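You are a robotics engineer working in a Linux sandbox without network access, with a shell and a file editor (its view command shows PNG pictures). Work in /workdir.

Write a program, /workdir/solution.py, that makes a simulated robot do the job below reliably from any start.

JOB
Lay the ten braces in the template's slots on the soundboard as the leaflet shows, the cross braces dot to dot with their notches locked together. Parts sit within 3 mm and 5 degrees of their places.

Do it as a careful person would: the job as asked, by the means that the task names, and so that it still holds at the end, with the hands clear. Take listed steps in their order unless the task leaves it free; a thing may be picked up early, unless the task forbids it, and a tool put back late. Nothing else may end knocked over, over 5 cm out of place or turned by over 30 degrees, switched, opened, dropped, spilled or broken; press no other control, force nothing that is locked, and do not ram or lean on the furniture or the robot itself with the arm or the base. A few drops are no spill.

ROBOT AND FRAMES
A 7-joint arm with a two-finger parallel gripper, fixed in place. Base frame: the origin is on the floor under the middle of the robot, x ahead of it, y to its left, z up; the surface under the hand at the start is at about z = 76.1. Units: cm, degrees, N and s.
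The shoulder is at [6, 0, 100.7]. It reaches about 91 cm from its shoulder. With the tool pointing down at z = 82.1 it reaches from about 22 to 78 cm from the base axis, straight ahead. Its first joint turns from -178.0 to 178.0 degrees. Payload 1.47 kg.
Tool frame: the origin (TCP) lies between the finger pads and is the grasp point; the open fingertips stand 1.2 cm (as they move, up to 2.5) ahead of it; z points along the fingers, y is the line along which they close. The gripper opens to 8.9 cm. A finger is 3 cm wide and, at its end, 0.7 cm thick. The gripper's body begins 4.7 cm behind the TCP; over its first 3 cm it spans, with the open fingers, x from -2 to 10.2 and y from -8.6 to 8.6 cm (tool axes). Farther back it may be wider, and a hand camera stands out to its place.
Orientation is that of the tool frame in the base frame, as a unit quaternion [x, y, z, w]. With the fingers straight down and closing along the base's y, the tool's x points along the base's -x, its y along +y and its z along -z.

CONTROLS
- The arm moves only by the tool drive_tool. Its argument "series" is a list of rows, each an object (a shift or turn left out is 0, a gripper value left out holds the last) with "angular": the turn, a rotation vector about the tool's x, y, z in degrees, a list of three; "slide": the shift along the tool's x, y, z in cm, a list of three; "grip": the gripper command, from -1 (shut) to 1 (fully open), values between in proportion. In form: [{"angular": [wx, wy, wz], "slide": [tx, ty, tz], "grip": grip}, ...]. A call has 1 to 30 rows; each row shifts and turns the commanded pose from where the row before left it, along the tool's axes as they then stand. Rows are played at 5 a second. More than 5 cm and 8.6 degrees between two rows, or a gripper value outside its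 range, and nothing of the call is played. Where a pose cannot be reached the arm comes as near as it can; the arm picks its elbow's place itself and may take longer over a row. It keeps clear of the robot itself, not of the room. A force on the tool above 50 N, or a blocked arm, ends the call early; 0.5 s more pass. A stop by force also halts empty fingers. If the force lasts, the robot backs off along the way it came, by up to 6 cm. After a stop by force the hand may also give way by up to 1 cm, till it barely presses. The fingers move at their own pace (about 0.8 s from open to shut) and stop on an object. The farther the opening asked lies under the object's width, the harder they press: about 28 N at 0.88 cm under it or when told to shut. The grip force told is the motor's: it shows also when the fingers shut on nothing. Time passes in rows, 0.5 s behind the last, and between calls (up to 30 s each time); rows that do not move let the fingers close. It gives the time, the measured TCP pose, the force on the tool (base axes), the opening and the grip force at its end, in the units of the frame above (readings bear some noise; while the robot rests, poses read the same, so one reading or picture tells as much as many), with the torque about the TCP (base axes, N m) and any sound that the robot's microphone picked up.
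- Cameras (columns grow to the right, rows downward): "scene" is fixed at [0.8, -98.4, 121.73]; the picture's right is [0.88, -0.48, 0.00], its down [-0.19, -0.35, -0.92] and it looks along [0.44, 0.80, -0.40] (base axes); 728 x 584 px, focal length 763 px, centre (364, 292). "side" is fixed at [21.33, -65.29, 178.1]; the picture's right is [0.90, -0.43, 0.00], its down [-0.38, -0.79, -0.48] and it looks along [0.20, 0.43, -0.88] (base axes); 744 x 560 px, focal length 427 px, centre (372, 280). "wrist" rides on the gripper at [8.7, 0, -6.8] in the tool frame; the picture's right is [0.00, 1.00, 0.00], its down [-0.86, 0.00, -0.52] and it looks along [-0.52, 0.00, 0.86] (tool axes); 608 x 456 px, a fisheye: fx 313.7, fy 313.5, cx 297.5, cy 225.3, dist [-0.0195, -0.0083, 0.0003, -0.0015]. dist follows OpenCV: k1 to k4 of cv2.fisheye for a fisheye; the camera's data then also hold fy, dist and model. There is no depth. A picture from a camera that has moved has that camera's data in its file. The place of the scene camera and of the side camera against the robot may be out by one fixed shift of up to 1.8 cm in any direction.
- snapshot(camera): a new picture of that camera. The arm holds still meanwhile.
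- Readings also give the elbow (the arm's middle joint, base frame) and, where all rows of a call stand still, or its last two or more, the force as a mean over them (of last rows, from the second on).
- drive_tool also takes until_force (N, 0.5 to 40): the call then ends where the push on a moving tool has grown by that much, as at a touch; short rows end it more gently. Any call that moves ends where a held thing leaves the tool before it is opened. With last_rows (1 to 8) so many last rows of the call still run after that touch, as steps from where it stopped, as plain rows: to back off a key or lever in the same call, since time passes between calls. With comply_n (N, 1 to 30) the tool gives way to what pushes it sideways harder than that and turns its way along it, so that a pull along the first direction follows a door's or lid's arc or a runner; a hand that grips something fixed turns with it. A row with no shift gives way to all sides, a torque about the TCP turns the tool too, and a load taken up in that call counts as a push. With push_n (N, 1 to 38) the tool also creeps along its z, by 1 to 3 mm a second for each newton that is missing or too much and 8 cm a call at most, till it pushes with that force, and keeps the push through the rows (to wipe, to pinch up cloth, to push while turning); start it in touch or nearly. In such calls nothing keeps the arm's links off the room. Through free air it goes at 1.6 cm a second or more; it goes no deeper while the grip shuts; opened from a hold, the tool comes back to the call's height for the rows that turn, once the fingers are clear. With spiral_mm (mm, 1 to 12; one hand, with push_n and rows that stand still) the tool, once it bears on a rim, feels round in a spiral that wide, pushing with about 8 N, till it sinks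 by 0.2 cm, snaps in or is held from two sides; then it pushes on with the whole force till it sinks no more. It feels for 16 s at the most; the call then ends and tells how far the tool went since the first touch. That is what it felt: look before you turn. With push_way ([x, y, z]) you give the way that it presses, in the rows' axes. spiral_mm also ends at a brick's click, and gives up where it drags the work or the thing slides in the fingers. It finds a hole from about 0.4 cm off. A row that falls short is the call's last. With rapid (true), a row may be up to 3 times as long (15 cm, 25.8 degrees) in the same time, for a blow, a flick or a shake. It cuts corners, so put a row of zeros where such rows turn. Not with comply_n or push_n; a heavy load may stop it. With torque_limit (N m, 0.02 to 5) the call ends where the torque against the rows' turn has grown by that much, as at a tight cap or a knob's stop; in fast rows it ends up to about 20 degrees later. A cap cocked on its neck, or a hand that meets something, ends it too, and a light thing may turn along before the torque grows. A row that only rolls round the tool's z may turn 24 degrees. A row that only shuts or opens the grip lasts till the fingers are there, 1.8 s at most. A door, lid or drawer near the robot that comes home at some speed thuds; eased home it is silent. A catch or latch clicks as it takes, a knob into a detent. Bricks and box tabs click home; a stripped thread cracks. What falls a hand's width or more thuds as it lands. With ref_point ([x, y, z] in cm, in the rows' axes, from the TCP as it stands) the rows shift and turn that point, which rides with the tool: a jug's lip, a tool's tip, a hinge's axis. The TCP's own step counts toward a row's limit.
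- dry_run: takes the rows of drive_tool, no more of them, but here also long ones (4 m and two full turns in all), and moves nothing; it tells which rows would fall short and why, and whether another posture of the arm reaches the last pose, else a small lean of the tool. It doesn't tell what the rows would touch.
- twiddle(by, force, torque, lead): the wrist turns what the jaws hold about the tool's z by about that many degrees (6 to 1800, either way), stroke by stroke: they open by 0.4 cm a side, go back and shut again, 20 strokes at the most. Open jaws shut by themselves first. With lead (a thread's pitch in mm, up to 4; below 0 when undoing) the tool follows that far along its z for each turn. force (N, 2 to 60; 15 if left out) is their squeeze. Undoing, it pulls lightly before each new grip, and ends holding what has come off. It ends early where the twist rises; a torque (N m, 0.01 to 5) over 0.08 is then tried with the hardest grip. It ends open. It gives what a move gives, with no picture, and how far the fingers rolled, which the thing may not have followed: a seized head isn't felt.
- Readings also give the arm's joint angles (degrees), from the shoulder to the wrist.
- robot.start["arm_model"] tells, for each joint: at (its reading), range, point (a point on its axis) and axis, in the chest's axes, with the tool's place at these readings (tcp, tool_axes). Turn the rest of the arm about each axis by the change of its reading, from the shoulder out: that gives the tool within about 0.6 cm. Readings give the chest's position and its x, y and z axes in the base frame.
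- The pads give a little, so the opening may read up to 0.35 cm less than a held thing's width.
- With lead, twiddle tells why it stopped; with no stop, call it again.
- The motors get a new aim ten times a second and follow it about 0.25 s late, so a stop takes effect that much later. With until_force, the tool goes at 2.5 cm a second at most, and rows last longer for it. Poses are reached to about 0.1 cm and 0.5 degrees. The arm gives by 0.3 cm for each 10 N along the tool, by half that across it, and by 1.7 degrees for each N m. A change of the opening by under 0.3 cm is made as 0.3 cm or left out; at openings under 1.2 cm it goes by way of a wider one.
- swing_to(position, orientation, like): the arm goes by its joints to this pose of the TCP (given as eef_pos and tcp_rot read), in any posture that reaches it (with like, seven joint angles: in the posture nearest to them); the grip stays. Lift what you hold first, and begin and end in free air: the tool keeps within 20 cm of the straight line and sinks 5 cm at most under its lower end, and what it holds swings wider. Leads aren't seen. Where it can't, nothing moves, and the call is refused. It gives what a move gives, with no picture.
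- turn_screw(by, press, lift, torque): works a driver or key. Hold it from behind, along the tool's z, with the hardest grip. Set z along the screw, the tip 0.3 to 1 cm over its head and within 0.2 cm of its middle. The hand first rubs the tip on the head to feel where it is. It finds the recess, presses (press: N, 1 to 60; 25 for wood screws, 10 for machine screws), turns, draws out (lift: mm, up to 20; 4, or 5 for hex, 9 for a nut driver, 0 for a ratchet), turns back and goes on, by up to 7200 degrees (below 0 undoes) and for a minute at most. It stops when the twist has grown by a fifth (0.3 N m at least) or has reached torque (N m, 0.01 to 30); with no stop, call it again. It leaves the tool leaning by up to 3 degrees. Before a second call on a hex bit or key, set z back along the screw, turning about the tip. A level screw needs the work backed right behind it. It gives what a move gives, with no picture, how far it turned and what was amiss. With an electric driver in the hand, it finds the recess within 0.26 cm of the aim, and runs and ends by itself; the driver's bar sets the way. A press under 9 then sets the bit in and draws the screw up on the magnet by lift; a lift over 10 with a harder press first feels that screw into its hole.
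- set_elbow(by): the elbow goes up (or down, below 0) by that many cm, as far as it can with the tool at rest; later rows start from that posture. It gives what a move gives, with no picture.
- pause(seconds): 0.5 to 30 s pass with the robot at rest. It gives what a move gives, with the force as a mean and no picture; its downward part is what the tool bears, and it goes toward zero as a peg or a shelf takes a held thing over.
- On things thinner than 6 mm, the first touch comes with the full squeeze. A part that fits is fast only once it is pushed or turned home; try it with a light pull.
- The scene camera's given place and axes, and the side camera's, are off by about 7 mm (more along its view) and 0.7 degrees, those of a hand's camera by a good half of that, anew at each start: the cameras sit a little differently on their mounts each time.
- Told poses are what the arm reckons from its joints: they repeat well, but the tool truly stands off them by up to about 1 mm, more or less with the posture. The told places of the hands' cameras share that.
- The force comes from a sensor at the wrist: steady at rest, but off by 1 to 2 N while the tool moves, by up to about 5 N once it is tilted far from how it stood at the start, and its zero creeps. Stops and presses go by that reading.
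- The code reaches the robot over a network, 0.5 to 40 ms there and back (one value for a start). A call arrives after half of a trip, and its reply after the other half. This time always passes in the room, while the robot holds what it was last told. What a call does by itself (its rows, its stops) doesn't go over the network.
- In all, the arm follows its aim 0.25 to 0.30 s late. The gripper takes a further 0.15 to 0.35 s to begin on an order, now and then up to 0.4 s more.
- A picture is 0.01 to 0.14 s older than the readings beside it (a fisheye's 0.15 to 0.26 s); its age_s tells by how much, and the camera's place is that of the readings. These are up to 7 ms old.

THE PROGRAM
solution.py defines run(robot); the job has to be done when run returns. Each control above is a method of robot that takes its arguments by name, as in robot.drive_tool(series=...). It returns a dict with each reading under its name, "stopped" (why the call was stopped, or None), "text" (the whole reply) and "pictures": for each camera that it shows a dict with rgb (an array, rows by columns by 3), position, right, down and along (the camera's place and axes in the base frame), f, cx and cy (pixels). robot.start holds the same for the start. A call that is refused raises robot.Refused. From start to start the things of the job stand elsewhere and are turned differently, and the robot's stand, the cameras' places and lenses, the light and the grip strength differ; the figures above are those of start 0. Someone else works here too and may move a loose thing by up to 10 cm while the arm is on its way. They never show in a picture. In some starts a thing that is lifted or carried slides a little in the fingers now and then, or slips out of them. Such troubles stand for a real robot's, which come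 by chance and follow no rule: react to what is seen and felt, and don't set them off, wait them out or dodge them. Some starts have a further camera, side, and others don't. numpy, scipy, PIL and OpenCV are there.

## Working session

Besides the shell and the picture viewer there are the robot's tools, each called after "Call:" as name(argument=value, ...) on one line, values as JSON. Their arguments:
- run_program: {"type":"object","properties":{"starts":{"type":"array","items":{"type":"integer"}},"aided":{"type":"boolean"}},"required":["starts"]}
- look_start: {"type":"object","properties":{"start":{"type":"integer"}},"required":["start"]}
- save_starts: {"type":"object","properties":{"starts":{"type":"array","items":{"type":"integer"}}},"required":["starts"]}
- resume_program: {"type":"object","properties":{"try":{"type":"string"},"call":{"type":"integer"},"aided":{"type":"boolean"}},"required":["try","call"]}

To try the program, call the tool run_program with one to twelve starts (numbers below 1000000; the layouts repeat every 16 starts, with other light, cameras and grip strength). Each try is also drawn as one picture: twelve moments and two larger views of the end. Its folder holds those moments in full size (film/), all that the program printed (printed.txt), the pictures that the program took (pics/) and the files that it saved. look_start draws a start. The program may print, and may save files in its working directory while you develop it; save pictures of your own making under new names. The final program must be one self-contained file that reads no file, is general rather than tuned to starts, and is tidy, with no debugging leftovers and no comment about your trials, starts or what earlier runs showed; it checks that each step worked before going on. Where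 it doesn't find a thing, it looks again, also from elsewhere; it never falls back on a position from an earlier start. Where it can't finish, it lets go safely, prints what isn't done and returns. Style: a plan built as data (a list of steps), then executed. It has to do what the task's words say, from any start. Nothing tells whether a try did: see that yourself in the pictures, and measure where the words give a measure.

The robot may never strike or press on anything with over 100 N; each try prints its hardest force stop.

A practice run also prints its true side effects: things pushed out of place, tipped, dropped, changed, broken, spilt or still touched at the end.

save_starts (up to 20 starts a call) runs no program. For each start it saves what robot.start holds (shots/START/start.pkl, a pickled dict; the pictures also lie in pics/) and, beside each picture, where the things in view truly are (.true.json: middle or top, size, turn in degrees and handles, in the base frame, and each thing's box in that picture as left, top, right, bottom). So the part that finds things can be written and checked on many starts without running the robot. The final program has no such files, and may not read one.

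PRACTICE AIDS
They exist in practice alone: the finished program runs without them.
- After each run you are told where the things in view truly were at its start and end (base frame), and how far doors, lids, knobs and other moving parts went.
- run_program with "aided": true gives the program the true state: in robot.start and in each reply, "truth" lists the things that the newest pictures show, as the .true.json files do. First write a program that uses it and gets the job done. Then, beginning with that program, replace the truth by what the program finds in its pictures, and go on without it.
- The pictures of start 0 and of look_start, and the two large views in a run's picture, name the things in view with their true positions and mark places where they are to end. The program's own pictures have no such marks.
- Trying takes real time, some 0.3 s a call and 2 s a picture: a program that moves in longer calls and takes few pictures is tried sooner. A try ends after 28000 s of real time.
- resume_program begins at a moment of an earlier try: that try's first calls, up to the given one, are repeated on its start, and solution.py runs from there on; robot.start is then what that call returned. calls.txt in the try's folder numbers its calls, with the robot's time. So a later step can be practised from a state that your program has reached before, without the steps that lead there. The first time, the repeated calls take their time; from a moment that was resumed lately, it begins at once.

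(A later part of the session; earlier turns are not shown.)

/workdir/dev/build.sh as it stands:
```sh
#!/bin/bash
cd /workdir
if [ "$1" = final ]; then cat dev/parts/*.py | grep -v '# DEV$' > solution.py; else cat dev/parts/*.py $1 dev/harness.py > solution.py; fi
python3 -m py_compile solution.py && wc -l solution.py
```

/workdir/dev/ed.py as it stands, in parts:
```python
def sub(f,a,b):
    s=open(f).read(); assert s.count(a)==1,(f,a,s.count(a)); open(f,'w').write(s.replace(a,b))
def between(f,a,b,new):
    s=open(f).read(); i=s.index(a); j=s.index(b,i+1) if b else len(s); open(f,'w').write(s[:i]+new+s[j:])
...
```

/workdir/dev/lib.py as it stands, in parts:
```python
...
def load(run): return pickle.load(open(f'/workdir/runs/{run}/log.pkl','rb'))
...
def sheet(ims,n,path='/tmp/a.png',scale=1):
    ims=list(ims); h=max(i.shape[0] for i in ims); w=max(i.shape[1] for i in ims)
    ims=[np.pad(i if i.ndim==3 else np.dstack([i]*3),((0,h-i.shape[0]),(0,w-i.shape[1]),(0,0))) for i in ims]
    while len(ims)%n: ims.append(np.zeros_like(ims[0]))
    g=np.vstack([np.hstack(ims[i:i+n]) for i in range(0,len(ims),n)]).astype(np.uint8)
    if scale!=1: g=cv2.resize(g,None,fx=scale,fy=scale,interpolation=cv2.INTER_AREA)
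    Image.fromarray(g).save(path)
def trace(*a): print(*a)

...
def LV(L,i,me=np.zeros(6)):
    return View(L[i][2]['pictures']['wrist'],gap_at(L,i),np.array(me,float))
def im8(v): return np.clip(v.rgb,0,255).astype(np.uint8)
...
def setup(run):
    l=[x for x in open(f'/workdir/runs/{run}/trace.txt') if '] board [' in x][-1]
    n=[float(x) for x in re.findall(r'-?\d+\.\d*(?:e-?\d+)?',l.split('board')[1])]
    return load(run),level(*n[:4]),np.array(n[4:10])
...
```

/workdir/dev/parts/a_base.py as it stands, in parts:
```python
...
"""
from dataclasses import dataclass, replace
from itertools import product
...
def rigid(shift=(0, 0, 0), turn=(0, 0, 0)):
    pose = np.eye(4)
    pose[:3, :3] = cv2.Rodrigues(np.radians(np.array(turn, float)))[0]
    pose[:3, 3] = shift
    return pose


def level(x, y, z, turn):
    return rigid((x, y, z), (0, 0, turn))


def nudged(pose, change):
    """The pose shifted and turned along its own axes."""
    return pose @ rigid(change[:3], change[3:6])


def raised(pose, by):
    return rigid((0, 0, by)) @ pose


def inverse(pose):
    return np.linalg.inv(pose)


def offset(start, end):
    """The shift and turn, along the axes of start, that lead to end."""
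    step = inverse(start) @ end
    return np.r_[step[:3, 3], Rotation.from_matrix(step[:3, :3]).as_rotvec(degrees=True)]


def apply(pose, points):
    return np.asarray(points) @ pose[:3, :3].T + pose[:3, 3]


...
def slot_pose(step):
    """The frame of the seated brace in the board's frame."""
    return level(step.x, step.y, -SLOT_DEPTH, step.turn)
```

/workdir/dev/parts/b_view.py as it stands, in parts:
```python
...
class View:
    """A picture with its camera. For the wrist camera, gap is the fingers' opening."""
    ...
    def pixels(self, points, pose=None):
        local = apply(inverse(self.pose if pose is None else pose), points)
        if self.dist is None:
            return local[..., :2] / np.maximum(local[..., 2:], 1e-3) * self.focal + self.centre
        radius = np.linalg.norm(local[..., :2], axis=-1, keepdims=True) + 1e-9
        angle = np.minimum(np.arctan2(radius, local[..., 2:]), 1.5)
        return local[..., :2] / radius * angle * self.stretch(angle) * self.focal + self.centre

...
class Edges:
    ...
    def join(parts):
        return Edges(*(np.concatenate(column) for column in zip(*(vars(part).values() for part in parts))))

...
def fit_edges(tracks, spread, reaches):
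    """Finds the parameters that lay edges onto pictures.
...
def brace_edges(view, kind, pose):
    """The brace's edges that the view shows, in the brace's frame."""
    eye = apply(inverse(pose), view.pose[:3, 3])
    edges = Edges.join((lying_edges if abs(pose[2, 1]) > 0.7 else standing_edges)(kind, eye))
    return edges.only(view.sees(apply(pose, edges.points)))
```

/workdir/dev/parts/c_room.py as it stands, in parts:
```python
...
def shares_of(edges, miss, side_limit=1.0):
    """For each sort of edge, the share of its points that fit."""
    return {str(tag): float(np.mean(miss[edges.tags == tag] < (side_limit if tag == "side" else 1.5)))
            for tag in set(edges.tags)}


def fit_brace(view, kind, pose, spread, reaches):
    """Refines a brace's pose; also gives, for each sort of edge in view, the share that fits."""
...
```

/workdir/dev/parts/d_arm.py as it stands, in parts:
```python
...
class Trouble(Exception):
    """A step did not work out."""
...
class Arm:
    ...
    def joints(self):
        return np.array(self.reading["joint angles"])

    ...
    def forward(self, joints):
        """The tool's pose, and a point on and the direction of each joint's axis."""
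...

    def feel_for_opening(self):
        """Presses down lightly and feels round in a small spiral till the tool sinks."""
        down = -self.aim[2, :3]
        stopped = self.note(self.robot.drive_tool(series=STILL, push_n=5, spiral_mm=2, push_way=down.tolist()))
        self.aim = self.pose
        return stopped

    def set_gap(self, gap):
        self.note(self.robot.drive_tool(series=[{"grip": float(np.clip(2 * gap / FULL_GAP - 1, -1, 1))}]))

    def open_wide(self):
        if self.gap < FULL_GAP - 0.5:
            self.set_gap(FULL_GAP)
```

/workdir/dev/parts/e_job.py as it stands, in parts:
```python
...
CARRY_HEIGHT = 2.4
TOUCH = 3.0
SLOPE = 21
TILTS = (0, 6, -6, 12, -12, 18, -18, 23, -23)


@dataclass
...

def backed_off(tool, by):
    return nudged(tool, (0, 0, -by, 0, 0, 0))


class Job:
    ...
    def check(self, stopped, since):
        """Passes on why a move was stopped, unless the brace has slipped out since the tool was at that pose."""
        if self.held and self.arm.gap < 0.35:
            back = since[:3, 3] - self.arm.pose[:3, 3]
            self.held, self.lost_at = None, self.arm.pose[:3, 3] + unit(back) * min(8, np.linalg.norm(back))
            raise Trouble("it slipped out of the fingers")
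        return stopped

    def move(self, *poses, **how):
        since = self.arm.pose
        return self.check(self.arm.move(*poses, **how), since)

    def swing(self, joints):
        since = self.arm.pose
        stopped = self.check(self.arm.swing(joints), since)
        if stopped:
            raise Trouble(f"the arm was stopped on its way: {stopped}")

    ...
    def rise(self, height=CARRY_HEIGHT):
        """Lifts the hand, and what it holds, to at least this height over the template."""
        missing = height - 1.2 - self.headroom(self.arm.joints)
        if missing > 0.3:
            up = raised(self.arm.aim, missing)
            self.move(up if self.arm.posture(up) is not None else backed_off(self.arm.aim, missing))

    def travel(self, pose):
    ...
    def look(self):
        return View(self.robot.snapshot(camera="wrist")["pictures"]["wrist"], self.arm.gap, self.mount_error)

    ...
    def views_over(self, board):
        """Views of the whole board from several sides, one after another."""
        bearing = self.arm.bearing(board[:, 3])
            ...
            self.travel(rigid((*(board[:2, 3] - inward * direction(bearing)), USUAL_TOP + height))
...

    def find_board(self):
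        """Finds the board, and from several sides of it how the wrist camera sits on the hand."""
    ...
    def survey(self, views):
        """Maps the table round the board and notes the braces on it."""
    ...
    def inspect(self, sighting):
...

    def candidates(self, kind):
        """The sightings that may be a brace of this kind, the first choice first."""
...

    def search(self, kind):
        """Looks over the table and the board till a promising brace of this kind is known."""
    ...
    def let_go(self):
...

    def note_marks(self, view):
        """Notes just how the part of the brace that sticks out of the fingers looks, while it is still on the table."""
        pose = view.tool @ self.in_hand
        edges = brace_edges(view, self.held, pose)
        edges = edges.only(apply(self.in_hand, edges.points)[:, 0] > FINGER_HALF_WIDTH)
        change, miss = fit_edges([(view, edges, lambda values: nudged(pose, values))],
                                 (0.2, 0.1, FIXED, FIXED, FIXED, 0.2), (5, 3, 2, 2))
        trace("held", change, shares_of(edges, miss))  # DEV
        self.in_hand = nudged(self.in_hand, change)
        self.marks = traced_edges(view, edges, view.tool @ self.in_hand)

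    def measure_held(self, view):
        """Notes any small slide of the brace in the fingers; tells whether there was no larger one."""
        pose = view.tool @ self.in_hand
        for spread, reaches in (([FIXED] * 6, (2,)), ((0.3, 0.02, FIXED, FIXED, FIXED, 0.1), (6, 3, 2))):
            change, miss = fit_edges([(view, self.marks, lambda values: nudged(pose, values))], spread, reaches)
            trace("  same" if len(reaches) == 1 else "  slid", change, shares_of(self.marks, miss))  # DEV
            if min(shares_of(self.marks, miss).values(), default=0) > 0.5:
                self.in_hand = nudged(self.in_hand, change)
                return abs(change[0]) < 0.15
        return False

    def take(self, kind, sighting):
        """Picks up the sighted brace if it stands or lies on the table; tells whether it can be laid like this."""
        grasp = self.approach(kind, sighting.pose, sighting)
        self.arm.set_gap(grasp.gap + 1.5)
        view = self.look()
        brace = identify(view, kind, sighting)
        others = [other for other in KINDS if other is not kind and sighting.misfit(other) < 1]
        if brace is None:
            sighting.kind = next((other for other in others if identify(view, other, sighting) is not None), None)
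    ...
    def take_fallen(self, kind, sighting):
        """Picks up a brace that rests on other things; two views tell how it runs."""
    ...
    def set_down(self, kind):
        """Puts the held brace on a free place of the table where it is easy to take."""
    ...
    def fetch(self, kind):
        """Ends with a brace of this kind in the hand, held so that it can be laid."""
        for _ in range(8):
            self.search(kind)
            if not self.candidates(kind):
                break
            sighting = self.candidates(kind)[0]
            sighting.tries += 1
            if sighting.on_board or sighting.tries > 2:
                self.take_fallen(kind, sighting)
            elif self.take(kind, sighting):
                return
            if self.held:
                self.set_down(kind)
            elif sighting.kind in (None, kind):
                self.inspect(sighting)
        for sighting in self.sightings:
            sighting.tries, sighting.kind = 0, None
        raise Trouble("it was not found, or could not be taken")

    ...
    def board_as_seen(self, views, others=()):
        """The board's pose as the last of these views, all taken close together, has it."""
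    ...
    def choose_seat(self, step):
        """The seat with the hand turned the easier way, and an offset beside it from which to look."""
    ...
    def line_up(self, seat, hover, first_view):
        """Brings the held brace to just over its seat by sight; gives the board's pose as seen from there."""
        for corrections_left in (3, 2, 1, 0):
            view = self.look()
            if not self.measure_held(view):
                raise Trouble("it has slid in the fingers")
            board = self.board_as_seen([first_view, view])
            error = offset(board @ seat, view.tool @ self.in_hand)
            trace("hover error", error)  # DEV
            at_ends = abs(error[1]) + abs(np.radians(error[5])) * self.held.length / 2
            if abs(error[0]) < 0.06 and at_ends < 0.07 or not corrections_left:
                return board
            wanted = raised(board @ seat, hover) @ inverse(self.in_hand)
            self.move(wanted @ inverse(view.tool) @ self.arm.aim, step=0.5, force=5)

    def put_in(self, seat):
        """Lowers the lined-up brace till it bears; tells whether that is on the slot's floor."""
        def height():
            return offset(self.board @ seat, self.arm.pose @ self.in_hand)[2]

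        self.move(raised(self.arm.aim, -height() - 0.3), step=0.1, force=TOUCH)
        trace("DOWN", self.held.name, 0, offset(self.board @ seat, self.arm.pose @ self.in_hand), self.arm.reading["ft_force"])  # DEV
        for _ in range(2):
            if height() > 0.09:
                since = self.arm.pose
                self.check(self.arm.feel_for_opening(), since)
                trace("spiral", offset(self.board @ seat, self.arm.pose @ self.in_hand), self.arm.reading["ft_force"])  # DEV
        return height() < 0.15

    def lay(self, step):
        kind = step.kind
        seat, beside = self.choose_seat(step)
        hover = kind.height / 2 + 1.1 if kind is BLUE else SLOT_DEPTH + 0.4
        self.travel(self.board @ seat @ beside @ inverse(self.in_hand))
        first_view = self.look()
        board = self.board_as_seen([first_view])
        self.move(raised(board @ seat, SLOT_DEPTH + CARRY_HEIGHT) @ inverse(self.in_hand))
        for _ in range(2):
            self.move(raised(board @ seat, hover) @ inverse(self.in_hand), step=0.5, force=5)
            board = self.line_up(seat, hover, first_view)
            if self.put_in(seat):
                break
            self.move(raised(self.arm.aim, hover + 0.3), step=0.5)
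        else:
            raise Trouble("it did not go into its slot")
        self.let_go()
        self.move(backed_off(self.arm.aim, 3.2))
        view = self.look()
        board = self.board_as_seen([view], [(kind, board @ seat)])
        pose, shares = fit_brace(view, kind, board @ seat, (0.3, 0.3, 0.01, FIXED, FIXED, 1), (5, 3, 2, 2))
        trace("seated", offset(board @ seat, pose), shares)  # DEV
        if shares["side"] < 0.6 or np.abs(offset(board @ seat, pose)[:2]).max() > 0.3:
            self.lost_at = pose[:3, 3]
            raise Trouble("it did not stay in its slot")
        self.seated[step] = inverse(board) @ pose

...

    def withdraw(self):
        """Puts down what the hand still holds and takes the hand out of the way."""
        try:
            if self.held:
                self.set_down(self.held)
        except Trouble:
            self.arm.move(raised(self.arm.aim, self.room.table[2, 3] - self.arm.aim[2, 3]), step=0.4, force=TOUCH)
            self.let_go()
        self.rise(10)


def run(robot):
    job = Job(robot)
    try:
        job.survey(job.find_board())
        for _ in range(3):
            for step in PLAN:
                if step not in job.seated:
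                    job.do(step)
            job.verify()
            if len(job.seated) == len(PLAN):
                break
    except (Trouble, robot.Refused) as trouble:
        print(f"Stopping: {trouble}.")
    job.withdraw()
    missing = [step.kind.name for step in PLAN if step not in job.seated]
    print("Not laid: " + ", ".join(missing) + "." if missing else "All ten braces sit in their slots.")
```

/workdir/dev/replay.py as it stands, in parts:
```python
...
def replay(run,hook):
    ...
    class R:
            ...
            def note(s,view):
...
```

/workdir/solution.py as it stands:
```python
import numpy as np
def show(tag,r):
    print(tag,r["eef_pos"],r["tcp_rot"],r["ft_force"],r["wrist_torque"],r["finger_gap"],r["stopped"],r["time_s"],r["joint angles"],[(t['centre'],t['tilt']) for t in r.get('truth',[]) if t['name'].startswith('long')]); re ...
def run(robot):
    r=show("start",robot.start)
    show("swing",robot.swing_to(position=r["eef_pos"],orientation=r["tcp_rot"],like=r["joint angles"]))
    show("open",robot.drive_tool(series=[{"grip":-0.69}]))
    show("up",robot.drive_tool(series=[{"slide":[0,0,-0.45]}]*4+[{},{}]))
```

Call:
resume_program(try="024_start16", call=104, aided=true)

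```text
start 16: the program ran to its end; ended at 175 s after 3 calls; force stops 0; side effects: none; picture: runs/026_start16/film.png
truly, at the start (base frame, cm): red-dotted cross brace middle [46.1, 29.1, 74.8], turned -7.0 degrees; blue-dotted cross brace middle [37.8, 22.1, 74.8], turned 10.0 degrees; long tone bar middle [45.5, 45.5, 74.7], turned 54.0 degrees; short tone bar middle [57.5, -46.6, 74.7], turned -170.0 degrees; wide transverse brace middle [35.1, -35.6, 74.8], turned -7.0 degrees; narrow transverse brace middle [70.9, -33.5, 74.7], turned 26.0 degrees; finger brace middle [40.3, -56.9, 74.7], turned 50.0 degrees; finger brace middle [25.9, -41.3, 74.7], turned 145.0 degrees; finger brace middle [39.9, -50.9, 74.7], turned 95.0 degrees; finger brace middle [30.3, -30.3, 74.7], turned -36.0 degrees
truly, at the end (base frame, cm): red-dotted cross brace middle [39.3, -4.3, 76.9], turned -45.0 degrees; blue-dotted cross brace middle [43.8, -4.2, 76.9], turned -135.0 degrees; long tone bar middle [42.2, 8.1, 76.8], turned 21.0 degrees; short tone bar middle [57.5, -46.6, 74.7], turned -170.0 degrees; wide transverse brace middle [35.1, -35.6, 74.8], turned -7.0 degrees; narrow transverse brace middle [70.9, -33.5, 74.7], turned 26.0 degrees; finger brace middle [40.3, -56.9, 74.7], turned 50.0 degrees; finger brace middle [25.9, -41.3, 74.7], turned 145.0 degrees; finger brace middle [39.9, -50.9, 74.7], turned 95.0 degrees; finger brace middle [30.3, -30.3, 74.7], turned -36.0 degrees; leaflet middle [75.8, 1.8, 87.3], turned -77.0 degrees
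start [42.2, 8.1, 79.15] [0.987, 0.163, -0.005, 0.002] [-2.1, 10.1, 4.7] [0.26, 0.1, 0.86] 0.76 None 171.8 [23.9, 1.7, -11.2, 148.7, 0.3, 30.2, -6.3] [([42.2, 8.1, 76.8], 1)]
swing [42.18, 8.12, 79.15] [0.985, 0.172, -0.006, 0.001] [-1.1, 0.2, 1.2] [0.04, 0.03, 0.57] 0.68 None 172.5 [24.0, 1.7, -11.2, 148.6, 0.4, 30.4, -7.3] [([42.2, 8.1, 76.8], 0)]
open [42.29, 8.09, 79.13] [0.987, 0.163, -0.006, 0.001] [0.1, 0.1, 0.1] [-0.01, 0.03, 0.0] 1.4 None 173.7 [23.9, 1.9, -11.2, 148.5, 0.6, 30.5, -6.6] [([42.2, 8.1, 76.8], 0)]
up [42.26, 8.1, 80.97] [0.987, 0.163, -0.006, 0.001] [0.0, -0.1, -0.2] [0.01, 0.02, -0.01] 1.4 None 175.4 [23.8, -1.3, -11.2, 148.0, -0.6, 34.0, -5.7] [([42.2, 8.1, 76.8], 0)]
```

```bash
cd /workdir; cat > /tmp/t2.py <<'E'
exec(open('/workdir/dev/lib.py').read())
L,B,me=setup('024_start16')
idx=[i for i in range(len(L)) if L[i][0]=='snapshot']
ims=[im8(LV(L,108,me))]
seat=B@slot_pose(PLAN[2])
for i in idx[-4:]:
    v=LV(L,i,me); p=v.pixels(apply(seat,[(0,0,1)]))[0].astype(int)
    im=np.pad(im8(v),((200,200),(200,200),(0,0)))[p[1]+200-114:p[1]+200+114,p[0]+200-152:p[0]+200+152]
    ims.append(cv2.resize(im,None,fx=2,fy=2,interpolation=cv2.INTER_CUBIC))
sheet(ims,3)
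E
python3 /tmp/t2.py
```

```text
(no output)
```

View /tmp/a.png

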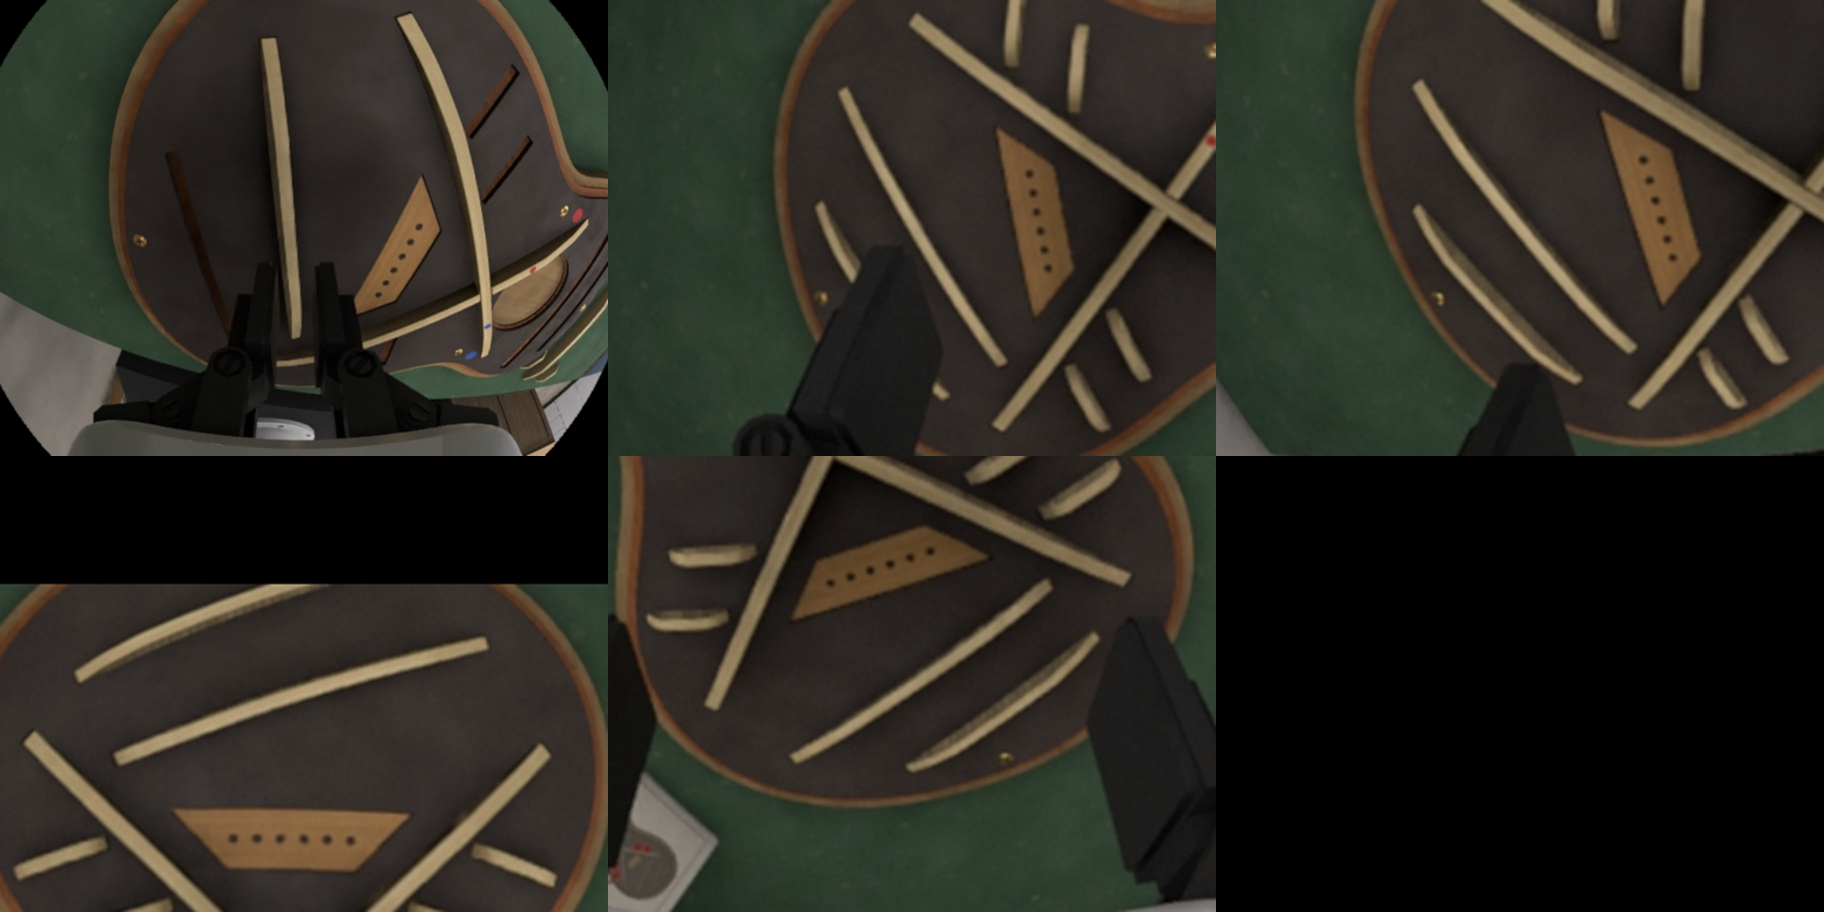

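```bash
cd /workdir; cat > dev/dump_seated.py <<'E'
import sys,pickle; sys.path.insert(0,'/workdir/dev')
from replay import replay
out=[]
for run in sys.argv[2:]:
    def hook(G,R,L):
        fb=G['fit_brace']; J=G['Job']; ver=J.verify; bas=J.board_as_seen
        def fit(view,kind,pose,spread,reaches):
            if tuple(reaches)==(5,3,2,2): out.append(dict(t='after',run=run,i=R.i,kind=kind.name,pose=pose,pic=L[R.i][2]['pictures']['wrist'],gap=view.gap,cam=view.pose))
            return fb(view,kind,pose,spread,reaches)
        G['fit_brace']=fit
        def verify(s):
            rec=[]
            def b(s,views,others=()):
                r=bas(s,views,others); rec.append((views[0].rgb.astype('uint8'),views[0].pose,views[0].told,r)); return r
            J.board_as_seen=b; seated={G['PLAN'].index(k):v for k,v in s.seated.items()}
            ver(s); J.board_as_seen=bas
            out.append(dict(t='verify',run=run,views=rec,seated=seated,pic=L[0][2]['pictures']['wrist']))
        J.verify=verify
    try: replay(run,hook)
    except Exception as e: print(run,repr(e))
pickle.dump(out,open(sys.argv[1],'wb')); print(len(out))
E
(python3 dev/dump_seated.py /tmp/s1.pkl 024_start{16,17,18,19} &  python3 dev/dump_seated.py /tmp/s2.pkl 024_start{20,21,22,23}; wait)
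cat > /tmp/t3.py <<'E'
exec(open('/workdir/dev/lib.py').read())
S=pickle.load(open('/tmp/s1.pkl','rb'))+pickle.load(open('/tmp/s2.pkl','rb'))
KN={k.name:k for k in KINDS}
import collections
A=collections.defaultdict(list);V=collections.defaultdict(list)
for c in S:
    if c['t']=='after':
        v=View(c['pic'],c['gap']); v.pose=c['cam']; kind=KN[c['kind']]
        p,sh=fit_brace(v,kind,c['pose'],(0.3,0.1,0.01,15,FIXED,1),(12,7,4,2,2))
        o=offset(c['pose'],p); A[c['kind']].append(f"{o[1]:.2f}/{o[3]:.0f}/{sh['side']:.1f}")
    else:
        views=[]
        for rgb,pose,told,board in c['views']:
            v=View(c['pic'],8.88); v.rgb=rgb.astype(np.float32); v.pose=pose; v.told=told; v.tool=told@inverse(CAMERA_IN_TOOL); views.append((v,board))
        for k,pose in c['seated'].items():
            step=PLAN[k]
            turn=180*(abs(offset(slot_pose(step),pose)[5])>90); seat=slot_pose(step)@level(0,0,0,turn)
            tr=[(v,brace_edges(v,step.kind,b@seat),lambda x,s=b@seat:nudged(s,x)) for v,b in views]
            ch,miss=fit_edges(tr,(0.3,0.1,0.3,15,2,1),(6,3,2))
            V[step.kind.name].append(f"{ch[1]:.2f}/{ch[2]:.2f}/{ch[3]:.0f}/{np.mean(miss<1.5):.1f}")
for D in (A,V):
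    for k in D: print(k[:6],*D[k])
    print()
E
python3 /tmp/t3.py
```

```text
44
34
red-do 0.05/-0/1.0 0.04/0/1.0 -0.03/-0/1.0 0.02/0/1.0 0.01/0/1.0 0.01/-0/1.0 -0.01/-0/1.0 -0.03/0/1.0
blue-d 0.01/0/1.0 -0.04/0/1.0 0.01/1/1.0 -0.05/0/1.0 0.03/0/1.0 0.05/1/1.0 0.04/1/1.0
long t 0.06/16/1.0 -0.03/-0/1.0 -0.05/-1/1.0 0.01/1/1.0 -0.05/-0/1.0 -0.02/0/1.0 -0.01/0/1.0
short  0.01/1/1.0 0.04/0/1.0 -0.01/-1/1.0 0.02/-1/1.0 0.02/-1/1.0 -0.01/0/1.0 0.04/-0/1.0
finger -0.03/-0/1.0 -0.02/-0/1.0 -0.01/1/1.0 0.04/1/1.0 0.03/-0/1.0 -0.02/0/1.0 -0.02/1/1.0 -0.03/1/1.0 0.00/-0/1.0 -0.04/-0/1.0 0.03/0/1.0 -0.02/1/1.0 0.06/1/1.0 0.05/-0/1.0 0.00/0/1.0 -0.05/0/1.0 0.07/0/1.0 -0.06/0/1.0 0.01/0/1.0 0.03/0/1.0 0.02/-0/1.0 0.06/-1/1.0 0.04/0/1.0 0.01/-0/1.0 -0.02/0/1.0 0.05/0/1.0 -0.01/-0/1.0 -0.01/0/1.0
wide t 0.03/-0/1.0 0.08/1/1.0 0.01/-0/1.0 -0.01/0/1.0 0.00/0/1.0 0.05/-0/1.0 0.01/-0/1.0
narrow 0.14/-0/1.0 0.11/0/1.0 0.08/-0/1.0 0.16/-0/1.0 0.16/0/1.0 0.16/1/1.0 0.05/1/1.0

red-do -0.02/0.19/-1/1.0 -0.03/0.20/-0/1.0 -0.03/0.13/-0/1.0 -0.07/0.14/-0/1.0 -0.02/0.22/-0/1.0 -0.07/0.23/-1/1.0 -0.07/0.18/-1/1.0
blue-d 0.04/0.18/-0/1.0 -0.04/0.20/0/1.0 0.01/0.16/0/1.0 -0.05/0.15/-0/1.0 0.05/0.21/-0/1.0 -0.00/0.21/0/1.0 0.00/0.18/0/1.0
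long t 0.11/0.26/17/1.0 -0.01/0.24/1/1.0 -0.02/0.23/1/1.0 0.01/0.21/1/1.0 -0.03/0.26/1/1.0 -0.01/0.27/1/1.0 0.02/0.23/1/1.0
short  -0.02/0.32/1/1.0 0.01/0.32/1/1.0 0.03/0.27/2/1.0 0.04/0.28/2/1.0 0.00/0.35/2/1.0 -0.04/0.37/2/1.0 0.04/0.31/1/1.0
finger -0.04/0.21/-1/1.0 -0.01/0.23/0/1.0 -0.05/0.18/-0/1.0 -0.01/0.21/-1/1.0 0.01/0.25/1/1.0 -0.07/0.22/-1/1.0 -0.06/0.18/-1/1.0 -0.05/0.21/-0/1.0 -0.02/0.18/-0/1.0 0.01/0.20/2/1.0 0.03/0.14/0/1.0 -0.02/0.18/-0/1.0 0.01/0.14/-1/1.0 -0.00/0.23/-1/1.0 -0.01/0.14/-0/1.0 -0.05/0.20/-0/1.0 0.04/0.25/-0/1.0 -0.01/0.26/3/1.0 -0.02/0.18/-0/1.0 -0.00/0.19/-2/1.0 0.01/0.24/-0/1.0 0.00/0.25/-2/1.0 0.02/0.20/-0/1.0 -0.01/0.23/-0/1.0 -0.07/0.22/-1/1.0 0.02/0.22/-1/1.0 -0.01/0.18/0/1.0 -0.01/0.22/-1/1.0
wide t 0.04/0.24/0/1.0 0.05/0.21/0/1.0 0.01/0.22/0/1.0 -0.03/0.18/1/1.0 0.01/0.25/0/1.0 0.08/0.27/1/1.0 -0.01/0.20/0/1.0
narrow 0.03/0.28/-0/1.0 -0.02/0.28/-1/1.0 -0.00/0.24/-1/1.0 0.03/0.21/-1/1.0 0.02/0.29/-2/1.0 0.02/0.29/-2/1.0 -0.05/0.24/-1/1.0
```

```bash
cd /workdir; cat dev/ed.py; python3 - <<'E'
exec(open('/workdir/dev/ed.py').read())
between(D,'    def swing(self, joints):','    def move(self','''    def swing(self, joints, pose=None):
        """Goes by the joints to their pose, or to one near it; gives why the move was stopped, if it was."""
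        pose = self.forward(joints)[0] if pose is None else pose
        target = {"position": pose[:3, 3].tolist(),
                  "orientation": Rotation.from_matrix(pose[:3, :3]).as_quat().tolist()}
        for posture in ({"like": joints.tolist()}, {}):
            try:
                stopped = self.note(self.robot.swing_to(**target, **posture))
            except self.robot.Refused:
                continue
            self.aim = self.pose if stopped else pose
            return stopped
        return self.move(pose)

''')
between(D,'    def feel_for_opening','    def set_gap','''    def feel_for_opening(self):
        """Presses down lightly and feels round in a small spiral till the tool sinks.

        Then the place it got to becomes the aim, so that the arm is left without strain.
        """
        down = -self.aim[2, :3]
        self.note(self.robot.drive_tool(series=STILL, push_n=5, spiral_mm=2, push_way=down.tolist()))
        self.aim = rigid(self.pose[:3, 3] - self.aim[:3, 3]) @ self.aim
        return self.swing(self.joints, self.aim)

''')
between(E,'    def measure_held','    def take(self','''    def still_in_place(self, view):
        """Whether the brace sits in the fingers as it was taken, or has at most sunk a little."""
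        pose = view.tool @ self.in_hand
        for spread, reaches in (([FIXED] * 6, (2,)), ((0.04, 0.02, 0.3, FIXED, 1, 0.1), (6, 3, 2))):
            change, miss = fit_edges([(view, self.marks, lambda values: nudged(pose, values))], spread, reaches)
            trace("  same" if len(reaches) == 1 else "  slid", change, shares_of(self.marks, miss))  # DEV
            if min(shares_of(self.marks, miss).values(), default=0) > 0.5:
                return abs(change[0]) < 0.15 and abs(change[2]) < 0.35 and abs(change[4]) < 2.5
        return False

''')
sub(E,'self.measure_held(view)','self.still_in_place(view)')
sub(E,'''        self.in_hand = nudged(self.in_hand, change)
        self.marks''','''        self.in_hand = nudged(self.in_hand, change) @ rigid((0 if self.held.dot else END_ALLOWANCE, 0, 0))
        self.marks''')
sub(E,'''SLOPE = 21
''','''SLOPE = 21
END_ALLOWANCE = 0.06
ON_FLOOR, IN_SLOT, IN_NOTCH = 0.12, 0.36, 0.9
''')
between(E,'    def put_in(self','    def withdraw','''    def put_in(self, seat):
        """Lowers the lined-up brace till it bears, and feels for the slot; gives how high over its seat it ends.

        A brace that has sunk in the fingers is in truth lower than that.
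        """
        def height():
            return offset(self.board @ seat, self.arm.pose @ self.in_hand)[2]

        self.move(raised(self.arm.aim, -height() - 0.3), step=0.1, force=TOUCH)
        trace("DOWN", self.held.name, 0, offset(self.board @ seat, self.arm.pose @ self.in_hand), self.arm.reading["ft_force"])  # DEV
        for _ in range(3):
            before, since = height(), self.arm.pose
            if before < ON_FLOOR:
                break
            self.check(self.arm.feel_for_opening(), since)
            trace("spiral", offset(self.board @ seat, self.arm.pose @ self.in_hand), self.arm.reading["ft_force"])  # DEV
            if before - 0.08 < height() < IN_SLOT:
                break
        return height()

    def lay(self, step):
        """Puts the held brace into its slot; tells whether it was felt to reach the slot's floor."""
        kind = step.kind
        seat, beside = self.choose_seat(step)
        hover, deep_enough = (kind.height / 2 + 1.1, IN_NOTCH) if kind is BLUE else (SLOT_DEPTH + 0.4, IN_SLOT)
        self.travel(self.board @ seat @ beside @ inverse(self.in_hand))
        first_view = self.look()
        board = self.board_as_seen([first_view])
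        self.move(raised(board @ seat, SLOT_DEPTH + CARRY_HEIGHT) @ inverse(self.in_hand))
        for _ in range(2):
            self.move(raised(board @ seat, hover) @ inverse(self.in_hand), step=0.5, force=5)
            board = self.line_up(seat, hover, first_view)
            height = self.put_in(seat)
            if height < deep_enough:
                break
            self.move(raised(self.arm.aim, hover + 0.3), step=0.5)
        else:
            raise Trouble("it did not go into its slot")
        self.let_go()
        self.move(backed_off(self.arm.aim, 3.2))
        view = self.look()
        board = self.board_as_seen([view], [(kind, board @ seat)])
        pose, shares = fit_brace(view, kind, board @ seat, (0.3, 0.1, 0.01, 15, FIXED, 1), (12, 7, 4, 2, 2))
        trace("seated", offset(board @ seat, pose), shares)  # DEV
        if shares["side"] < 0.6 or not sits_well(kind, offset(board @ seat, pose)):
            self.lost_at = pose[:3, 3]
            raise Trouble("it did not stay upright in its slot")
        self.seated[step] = inverse(board) @ pose
        return height < ON_FLOOR

    # ------------------------------------------------------------ the whole

    def verify(self):
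        """Looks at the board from several sides and forgets each brace that does not sit well in its slot."""
        self.rise()
        self.arm.open_wide()
        views = list(self.views_over(self.board))
        boards = [self.board_as_seen([view]) for view in views]
        for step in list(self.seated):
            def track(view, seat):
                return view, brace_edges(view, step.kind, seat), lambda values: nudged(seat, values)

            tracks = [track(view, board @ slot_pose(step)) for view, board in zip(views, boards)]
            change, miss = fit_edges(tracks, (0.3, 0.1, 0.3, 15, 3, 1), (6, 3, 2))
            trace("verify", step.kind.name, change, len(miss), round(np.mean(miss < 1.5), 2))  # DEV
            if np.mean(miss < 1.5) < 0.7 or not sits_well(step.kind, change):
                print(f"The {step.kind.name} does not sit well in its slot.")
                self.lost_at = (self.board @ self.seated.pop(step))[:3, 3]

    def steps_left(self):
        return [step for step in PLAN if step not in self.seated]

    def work(self):
        """Goes through the plan. After any doubt it checks the board and takes up the first step that is not done."""
        tries, in_doubt = Counter(), False
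        while in_doubt or self.steps_left():
            step = (self.steps_left() or PLAN[-1:])[0]
            tries[step] += 1
            if tries[step] > 14:
                raise Trouble(f"the {step.kind.name} could not be laid")
            try:
                if self.held:
                    self.set_down(step.kind)
                if in_doubt and self.seated:
                    self.verify()
                    in_doubt = False
                else:
                    trace("=====", step.kind.name, self.arm.reading["time_s"])  # DEV
                    self.fetch(step.kind)
                    in_doubt = not self.lay(step) or not self.steps_left()
            except Trouble as trouble:
                print(f"The {step.kind.name}: {trouble}.")
                trace("TROUBLE", trouble)  # DEV
                in_doubt = True

''')
sub(E,'''def backed_off(tool, by):''','''def sits_well(kind, error):
    """Whether a brace that was sighted this far from its seat stands upright and level in it."""
    one_end_up = abs(np.radians(error[4])) * kind.length
    return np.all(np.abs(error[:4]) < (0.35, 0.3, 0.55, 5)) and one_end_up < 0.3


def backed_off(tool, by):''')
between(E,'        for _ in range(3):\n            for step in PLAN:','    except (Trouble, robot.Refused)','''        job.work()
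''')
sub(E,'[step.kind.name for step in PLAN if step not in job.seated]','[step.kind.name for step in job.steps_left()]')
sub(A,'from dataclasses','from collections import Counter\nfrom dataclasses')
sub(E,'''        """Ends with a brace of this kind in the hand, held so that it can be laid."""
''','''        """Ends with a brace of this kind in the hand, held so that it can be laid."""
        for sighting in self.sightings:
            sighting.tries = 0
''')
sub(E,'''            sighting.tries, sighting.kind = 0, None
''','''            sighting.kind = None
''')
E
dev/build.sh; sed -n '/def withdraw/,$p' dev/parts/e_job.py
```

```text
def sub(f,a,b):
    s=open(f).read(); assert s.count(a)==1,(f,a,s.count(a)); open(f,'w').write(s.replace(a,b))
def between(f,a,b,new):
    s=open(f).read(); i=s.index(a); j=s.index(b,i+1) if b else len(s); open(f,'w').write(s[:i]+new+s[j:])
A,B,C,D,E=('/workdir/dev/parts/'+n+'.py' for n in ('a_base','b_view','c_room','d_arm','e_job'))
1710 solution.py
    def withdraw(self):
        """Puts down what the hand still holds and takes the hand out of the way."""
        try:
            if self.held:
                self.set_down(self.held)
        except Trouble:
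            self.arm.move(raised(self.arm.aim, self.room.table[2, 3] - self.arm.aim[2, 3]), step=0.4, force=TOUCH)
            self.let_go()
        self.rise(10)


def run(robot):
    job = Job(robot)
    try:
        job.survey(job.find_board())
        job.work()
    except (Trouble, robot.Refused) as trouble:
        print(f"Stopping: {trouble}.")
    job.withdraw()
    missing = [step.kind.name for step in job.steps_left()]
    print("Not laid: " + ", ".join(missing) + "." if missing else "All ten braces sit in their slots.")
```

```bash
cd /workdir; python3 - <<'E'
exec(open('/workdir/dev/ed.py').read())
between(E,'    def fetch(self','    # ------------------------------------------------------------ laying','''    def fetch(self, kind):
        """Ends with a brace of this kind in the hand, held so that it can be laid."""
        for _ in range(8):
            self.search(kind)
            if not self.candidates(kind):
                break
            sighting = self.candidates(kind)[0]
            sighting.tries += 1
            if sighting.on_board or sighting.tries > 2:
                self.take_fallen(kind, sighting)
            elif self.take(kind, sighting):
                for other in self.sightings:
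                    other.tries = 0
                return
            if self.held:
                self.set_down(kind)
            elif sighting.kind in (None, kind):
                self.inspect(sighting)
        for sighting in self.sightings:
            sighting.tries, sighting.kind = 0, None
        raise Trouble("it was not found, or could not be taken")

    def empty_hand(self, kind):
        """Puts down what the hand holds: on a free place, or else gently right where it is."""
        try:
            if self.held:
                self.set_down(kind)
        except Trouble as trouble:
            print(f"The {kind.name}: {trouble}.")
        if self.held:
            self.arm.move(raised(self.arm.aim, self.room.table[2, 3] - self.arm.aim[2, 3]), step=0.4, force=TOUCH)
            self.lost_at = self.arm.pose[:3, 3]
            self.let_go()

''')
between(E,'    def work(self',None,'''    def attempt(self, step):
        """Fetches and lays the step's brace; tells whether that went beyond doubt."""
        trace("=====", step.kind.name, self.arm.reading["time_s"])  # DEV
        try:
            self.fetch(step.kind)
            return self.lay(step)
        except Trouble as trouble:
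            print(f"The {step.kind.name}: {trouble}.")
            trace("TROUBLE", trouble)  # DEV
            self.empty_hand(step.kind)
            return False

    def work(self):
        """Always takes up the first step that is not done, and checks the board after any doubt and at the end."""
        tries = Counter()
        while self.steps_left():
            step = self.steps_left()[0]
            tries[step] += 1
            if tries[step] > 7:
                raise Trouble(f"the {step.kind.name} could not be laid")
            sure = self.attempt(step)
            if self.seated and not (sure and self.steps_left()):
                self.verify()

    def withdraw(self):
        """Leaves the hand empty and out of the way."""
        if self.held:
            self.empty_hand(self.held)
        self.rise(10)


def run(robot):
    job = Job(robot)
    for stage in (lambda: job.survey(job.find_board()), job.work):
        try:
            stage()
        except (Trouble, robot.Refused) as trouble:
            print(f"Stopping: {trouble}.")
            break
    job.withdraw()
    missing = [step.kind.name for step in job.steps_left()]
    print("Not laid: " + ", ".join(missing) + "." if missing else "All ten braces sit in their slots.")
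''')
between(E,'    for stage in (lambda','    job.withdraw()','''    try:
        job.survey(job.find_board())
        job.work()
    except (Trouble, robot.Refused) as trouble:
        print(f"Stopping: {trouble}.")
''')
E
cat > dev/final_state.py <<'E'
"""true end state of each aided run: tilt and height of every brace"""
import sys,glob,pickle
for p in sys.argv[1:]:
  for d in sorted(glob.glob(f'/workdir/runs/{p}_start*')):
    L=pickle.load(open(d+'/log.pkl','rb')); last={}
    T=[x[2]['truth'] for x in L if isinstance(x[2],dict) and x[2].get('truth')]
    if not T: continue
    B=[t for t in T[-1] if 'leaflet' not in t['name'] and 'foot_top_z' in t]
    print(d[-11:],len(B),'seen; odd:',[(t['name'][:6],t['tilt'],t['foot_top_z']) for t in B if t['tilt']>0 or t['foot_top_z'][0]!=76.1 or t['foot_top_z'][1]>76.16+t['size'][2]+0.06])
E
python3 dev/final_state.py 024; dev/build.sh
```

```text
024_start16 10 seen; odd: [('long t', 18, [76.1, 77.6])]
024_start17 10 seen; odd: []
024_start18 10 seen; odd: []
024_start19 10 seen; odd: []
024_start20 10 seen; odd: [('red-do', 60, [76.1, 77.6]), ('blue-d', 0, [74.0, 75.6]), ('long t', 0, [74.0, 75.4]), ('short ', 0, [74.0, 75.4]), ('wide t', 0, [74.0, 75.7]), ('narrow', 0, [74.0, 75.5]), ('finger', 0, [74.0, 75.3]), ('finger', 0, [74.0, 75.3]), ('finger', 0, [74.0, 75.3]), ('finger', 0, [74.0, 75.3])]
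024_start21 10 seen; odd: []
024_start22 10 seen; odd: []
024_start23 10 seen; odd: []
1719 solution.py
```

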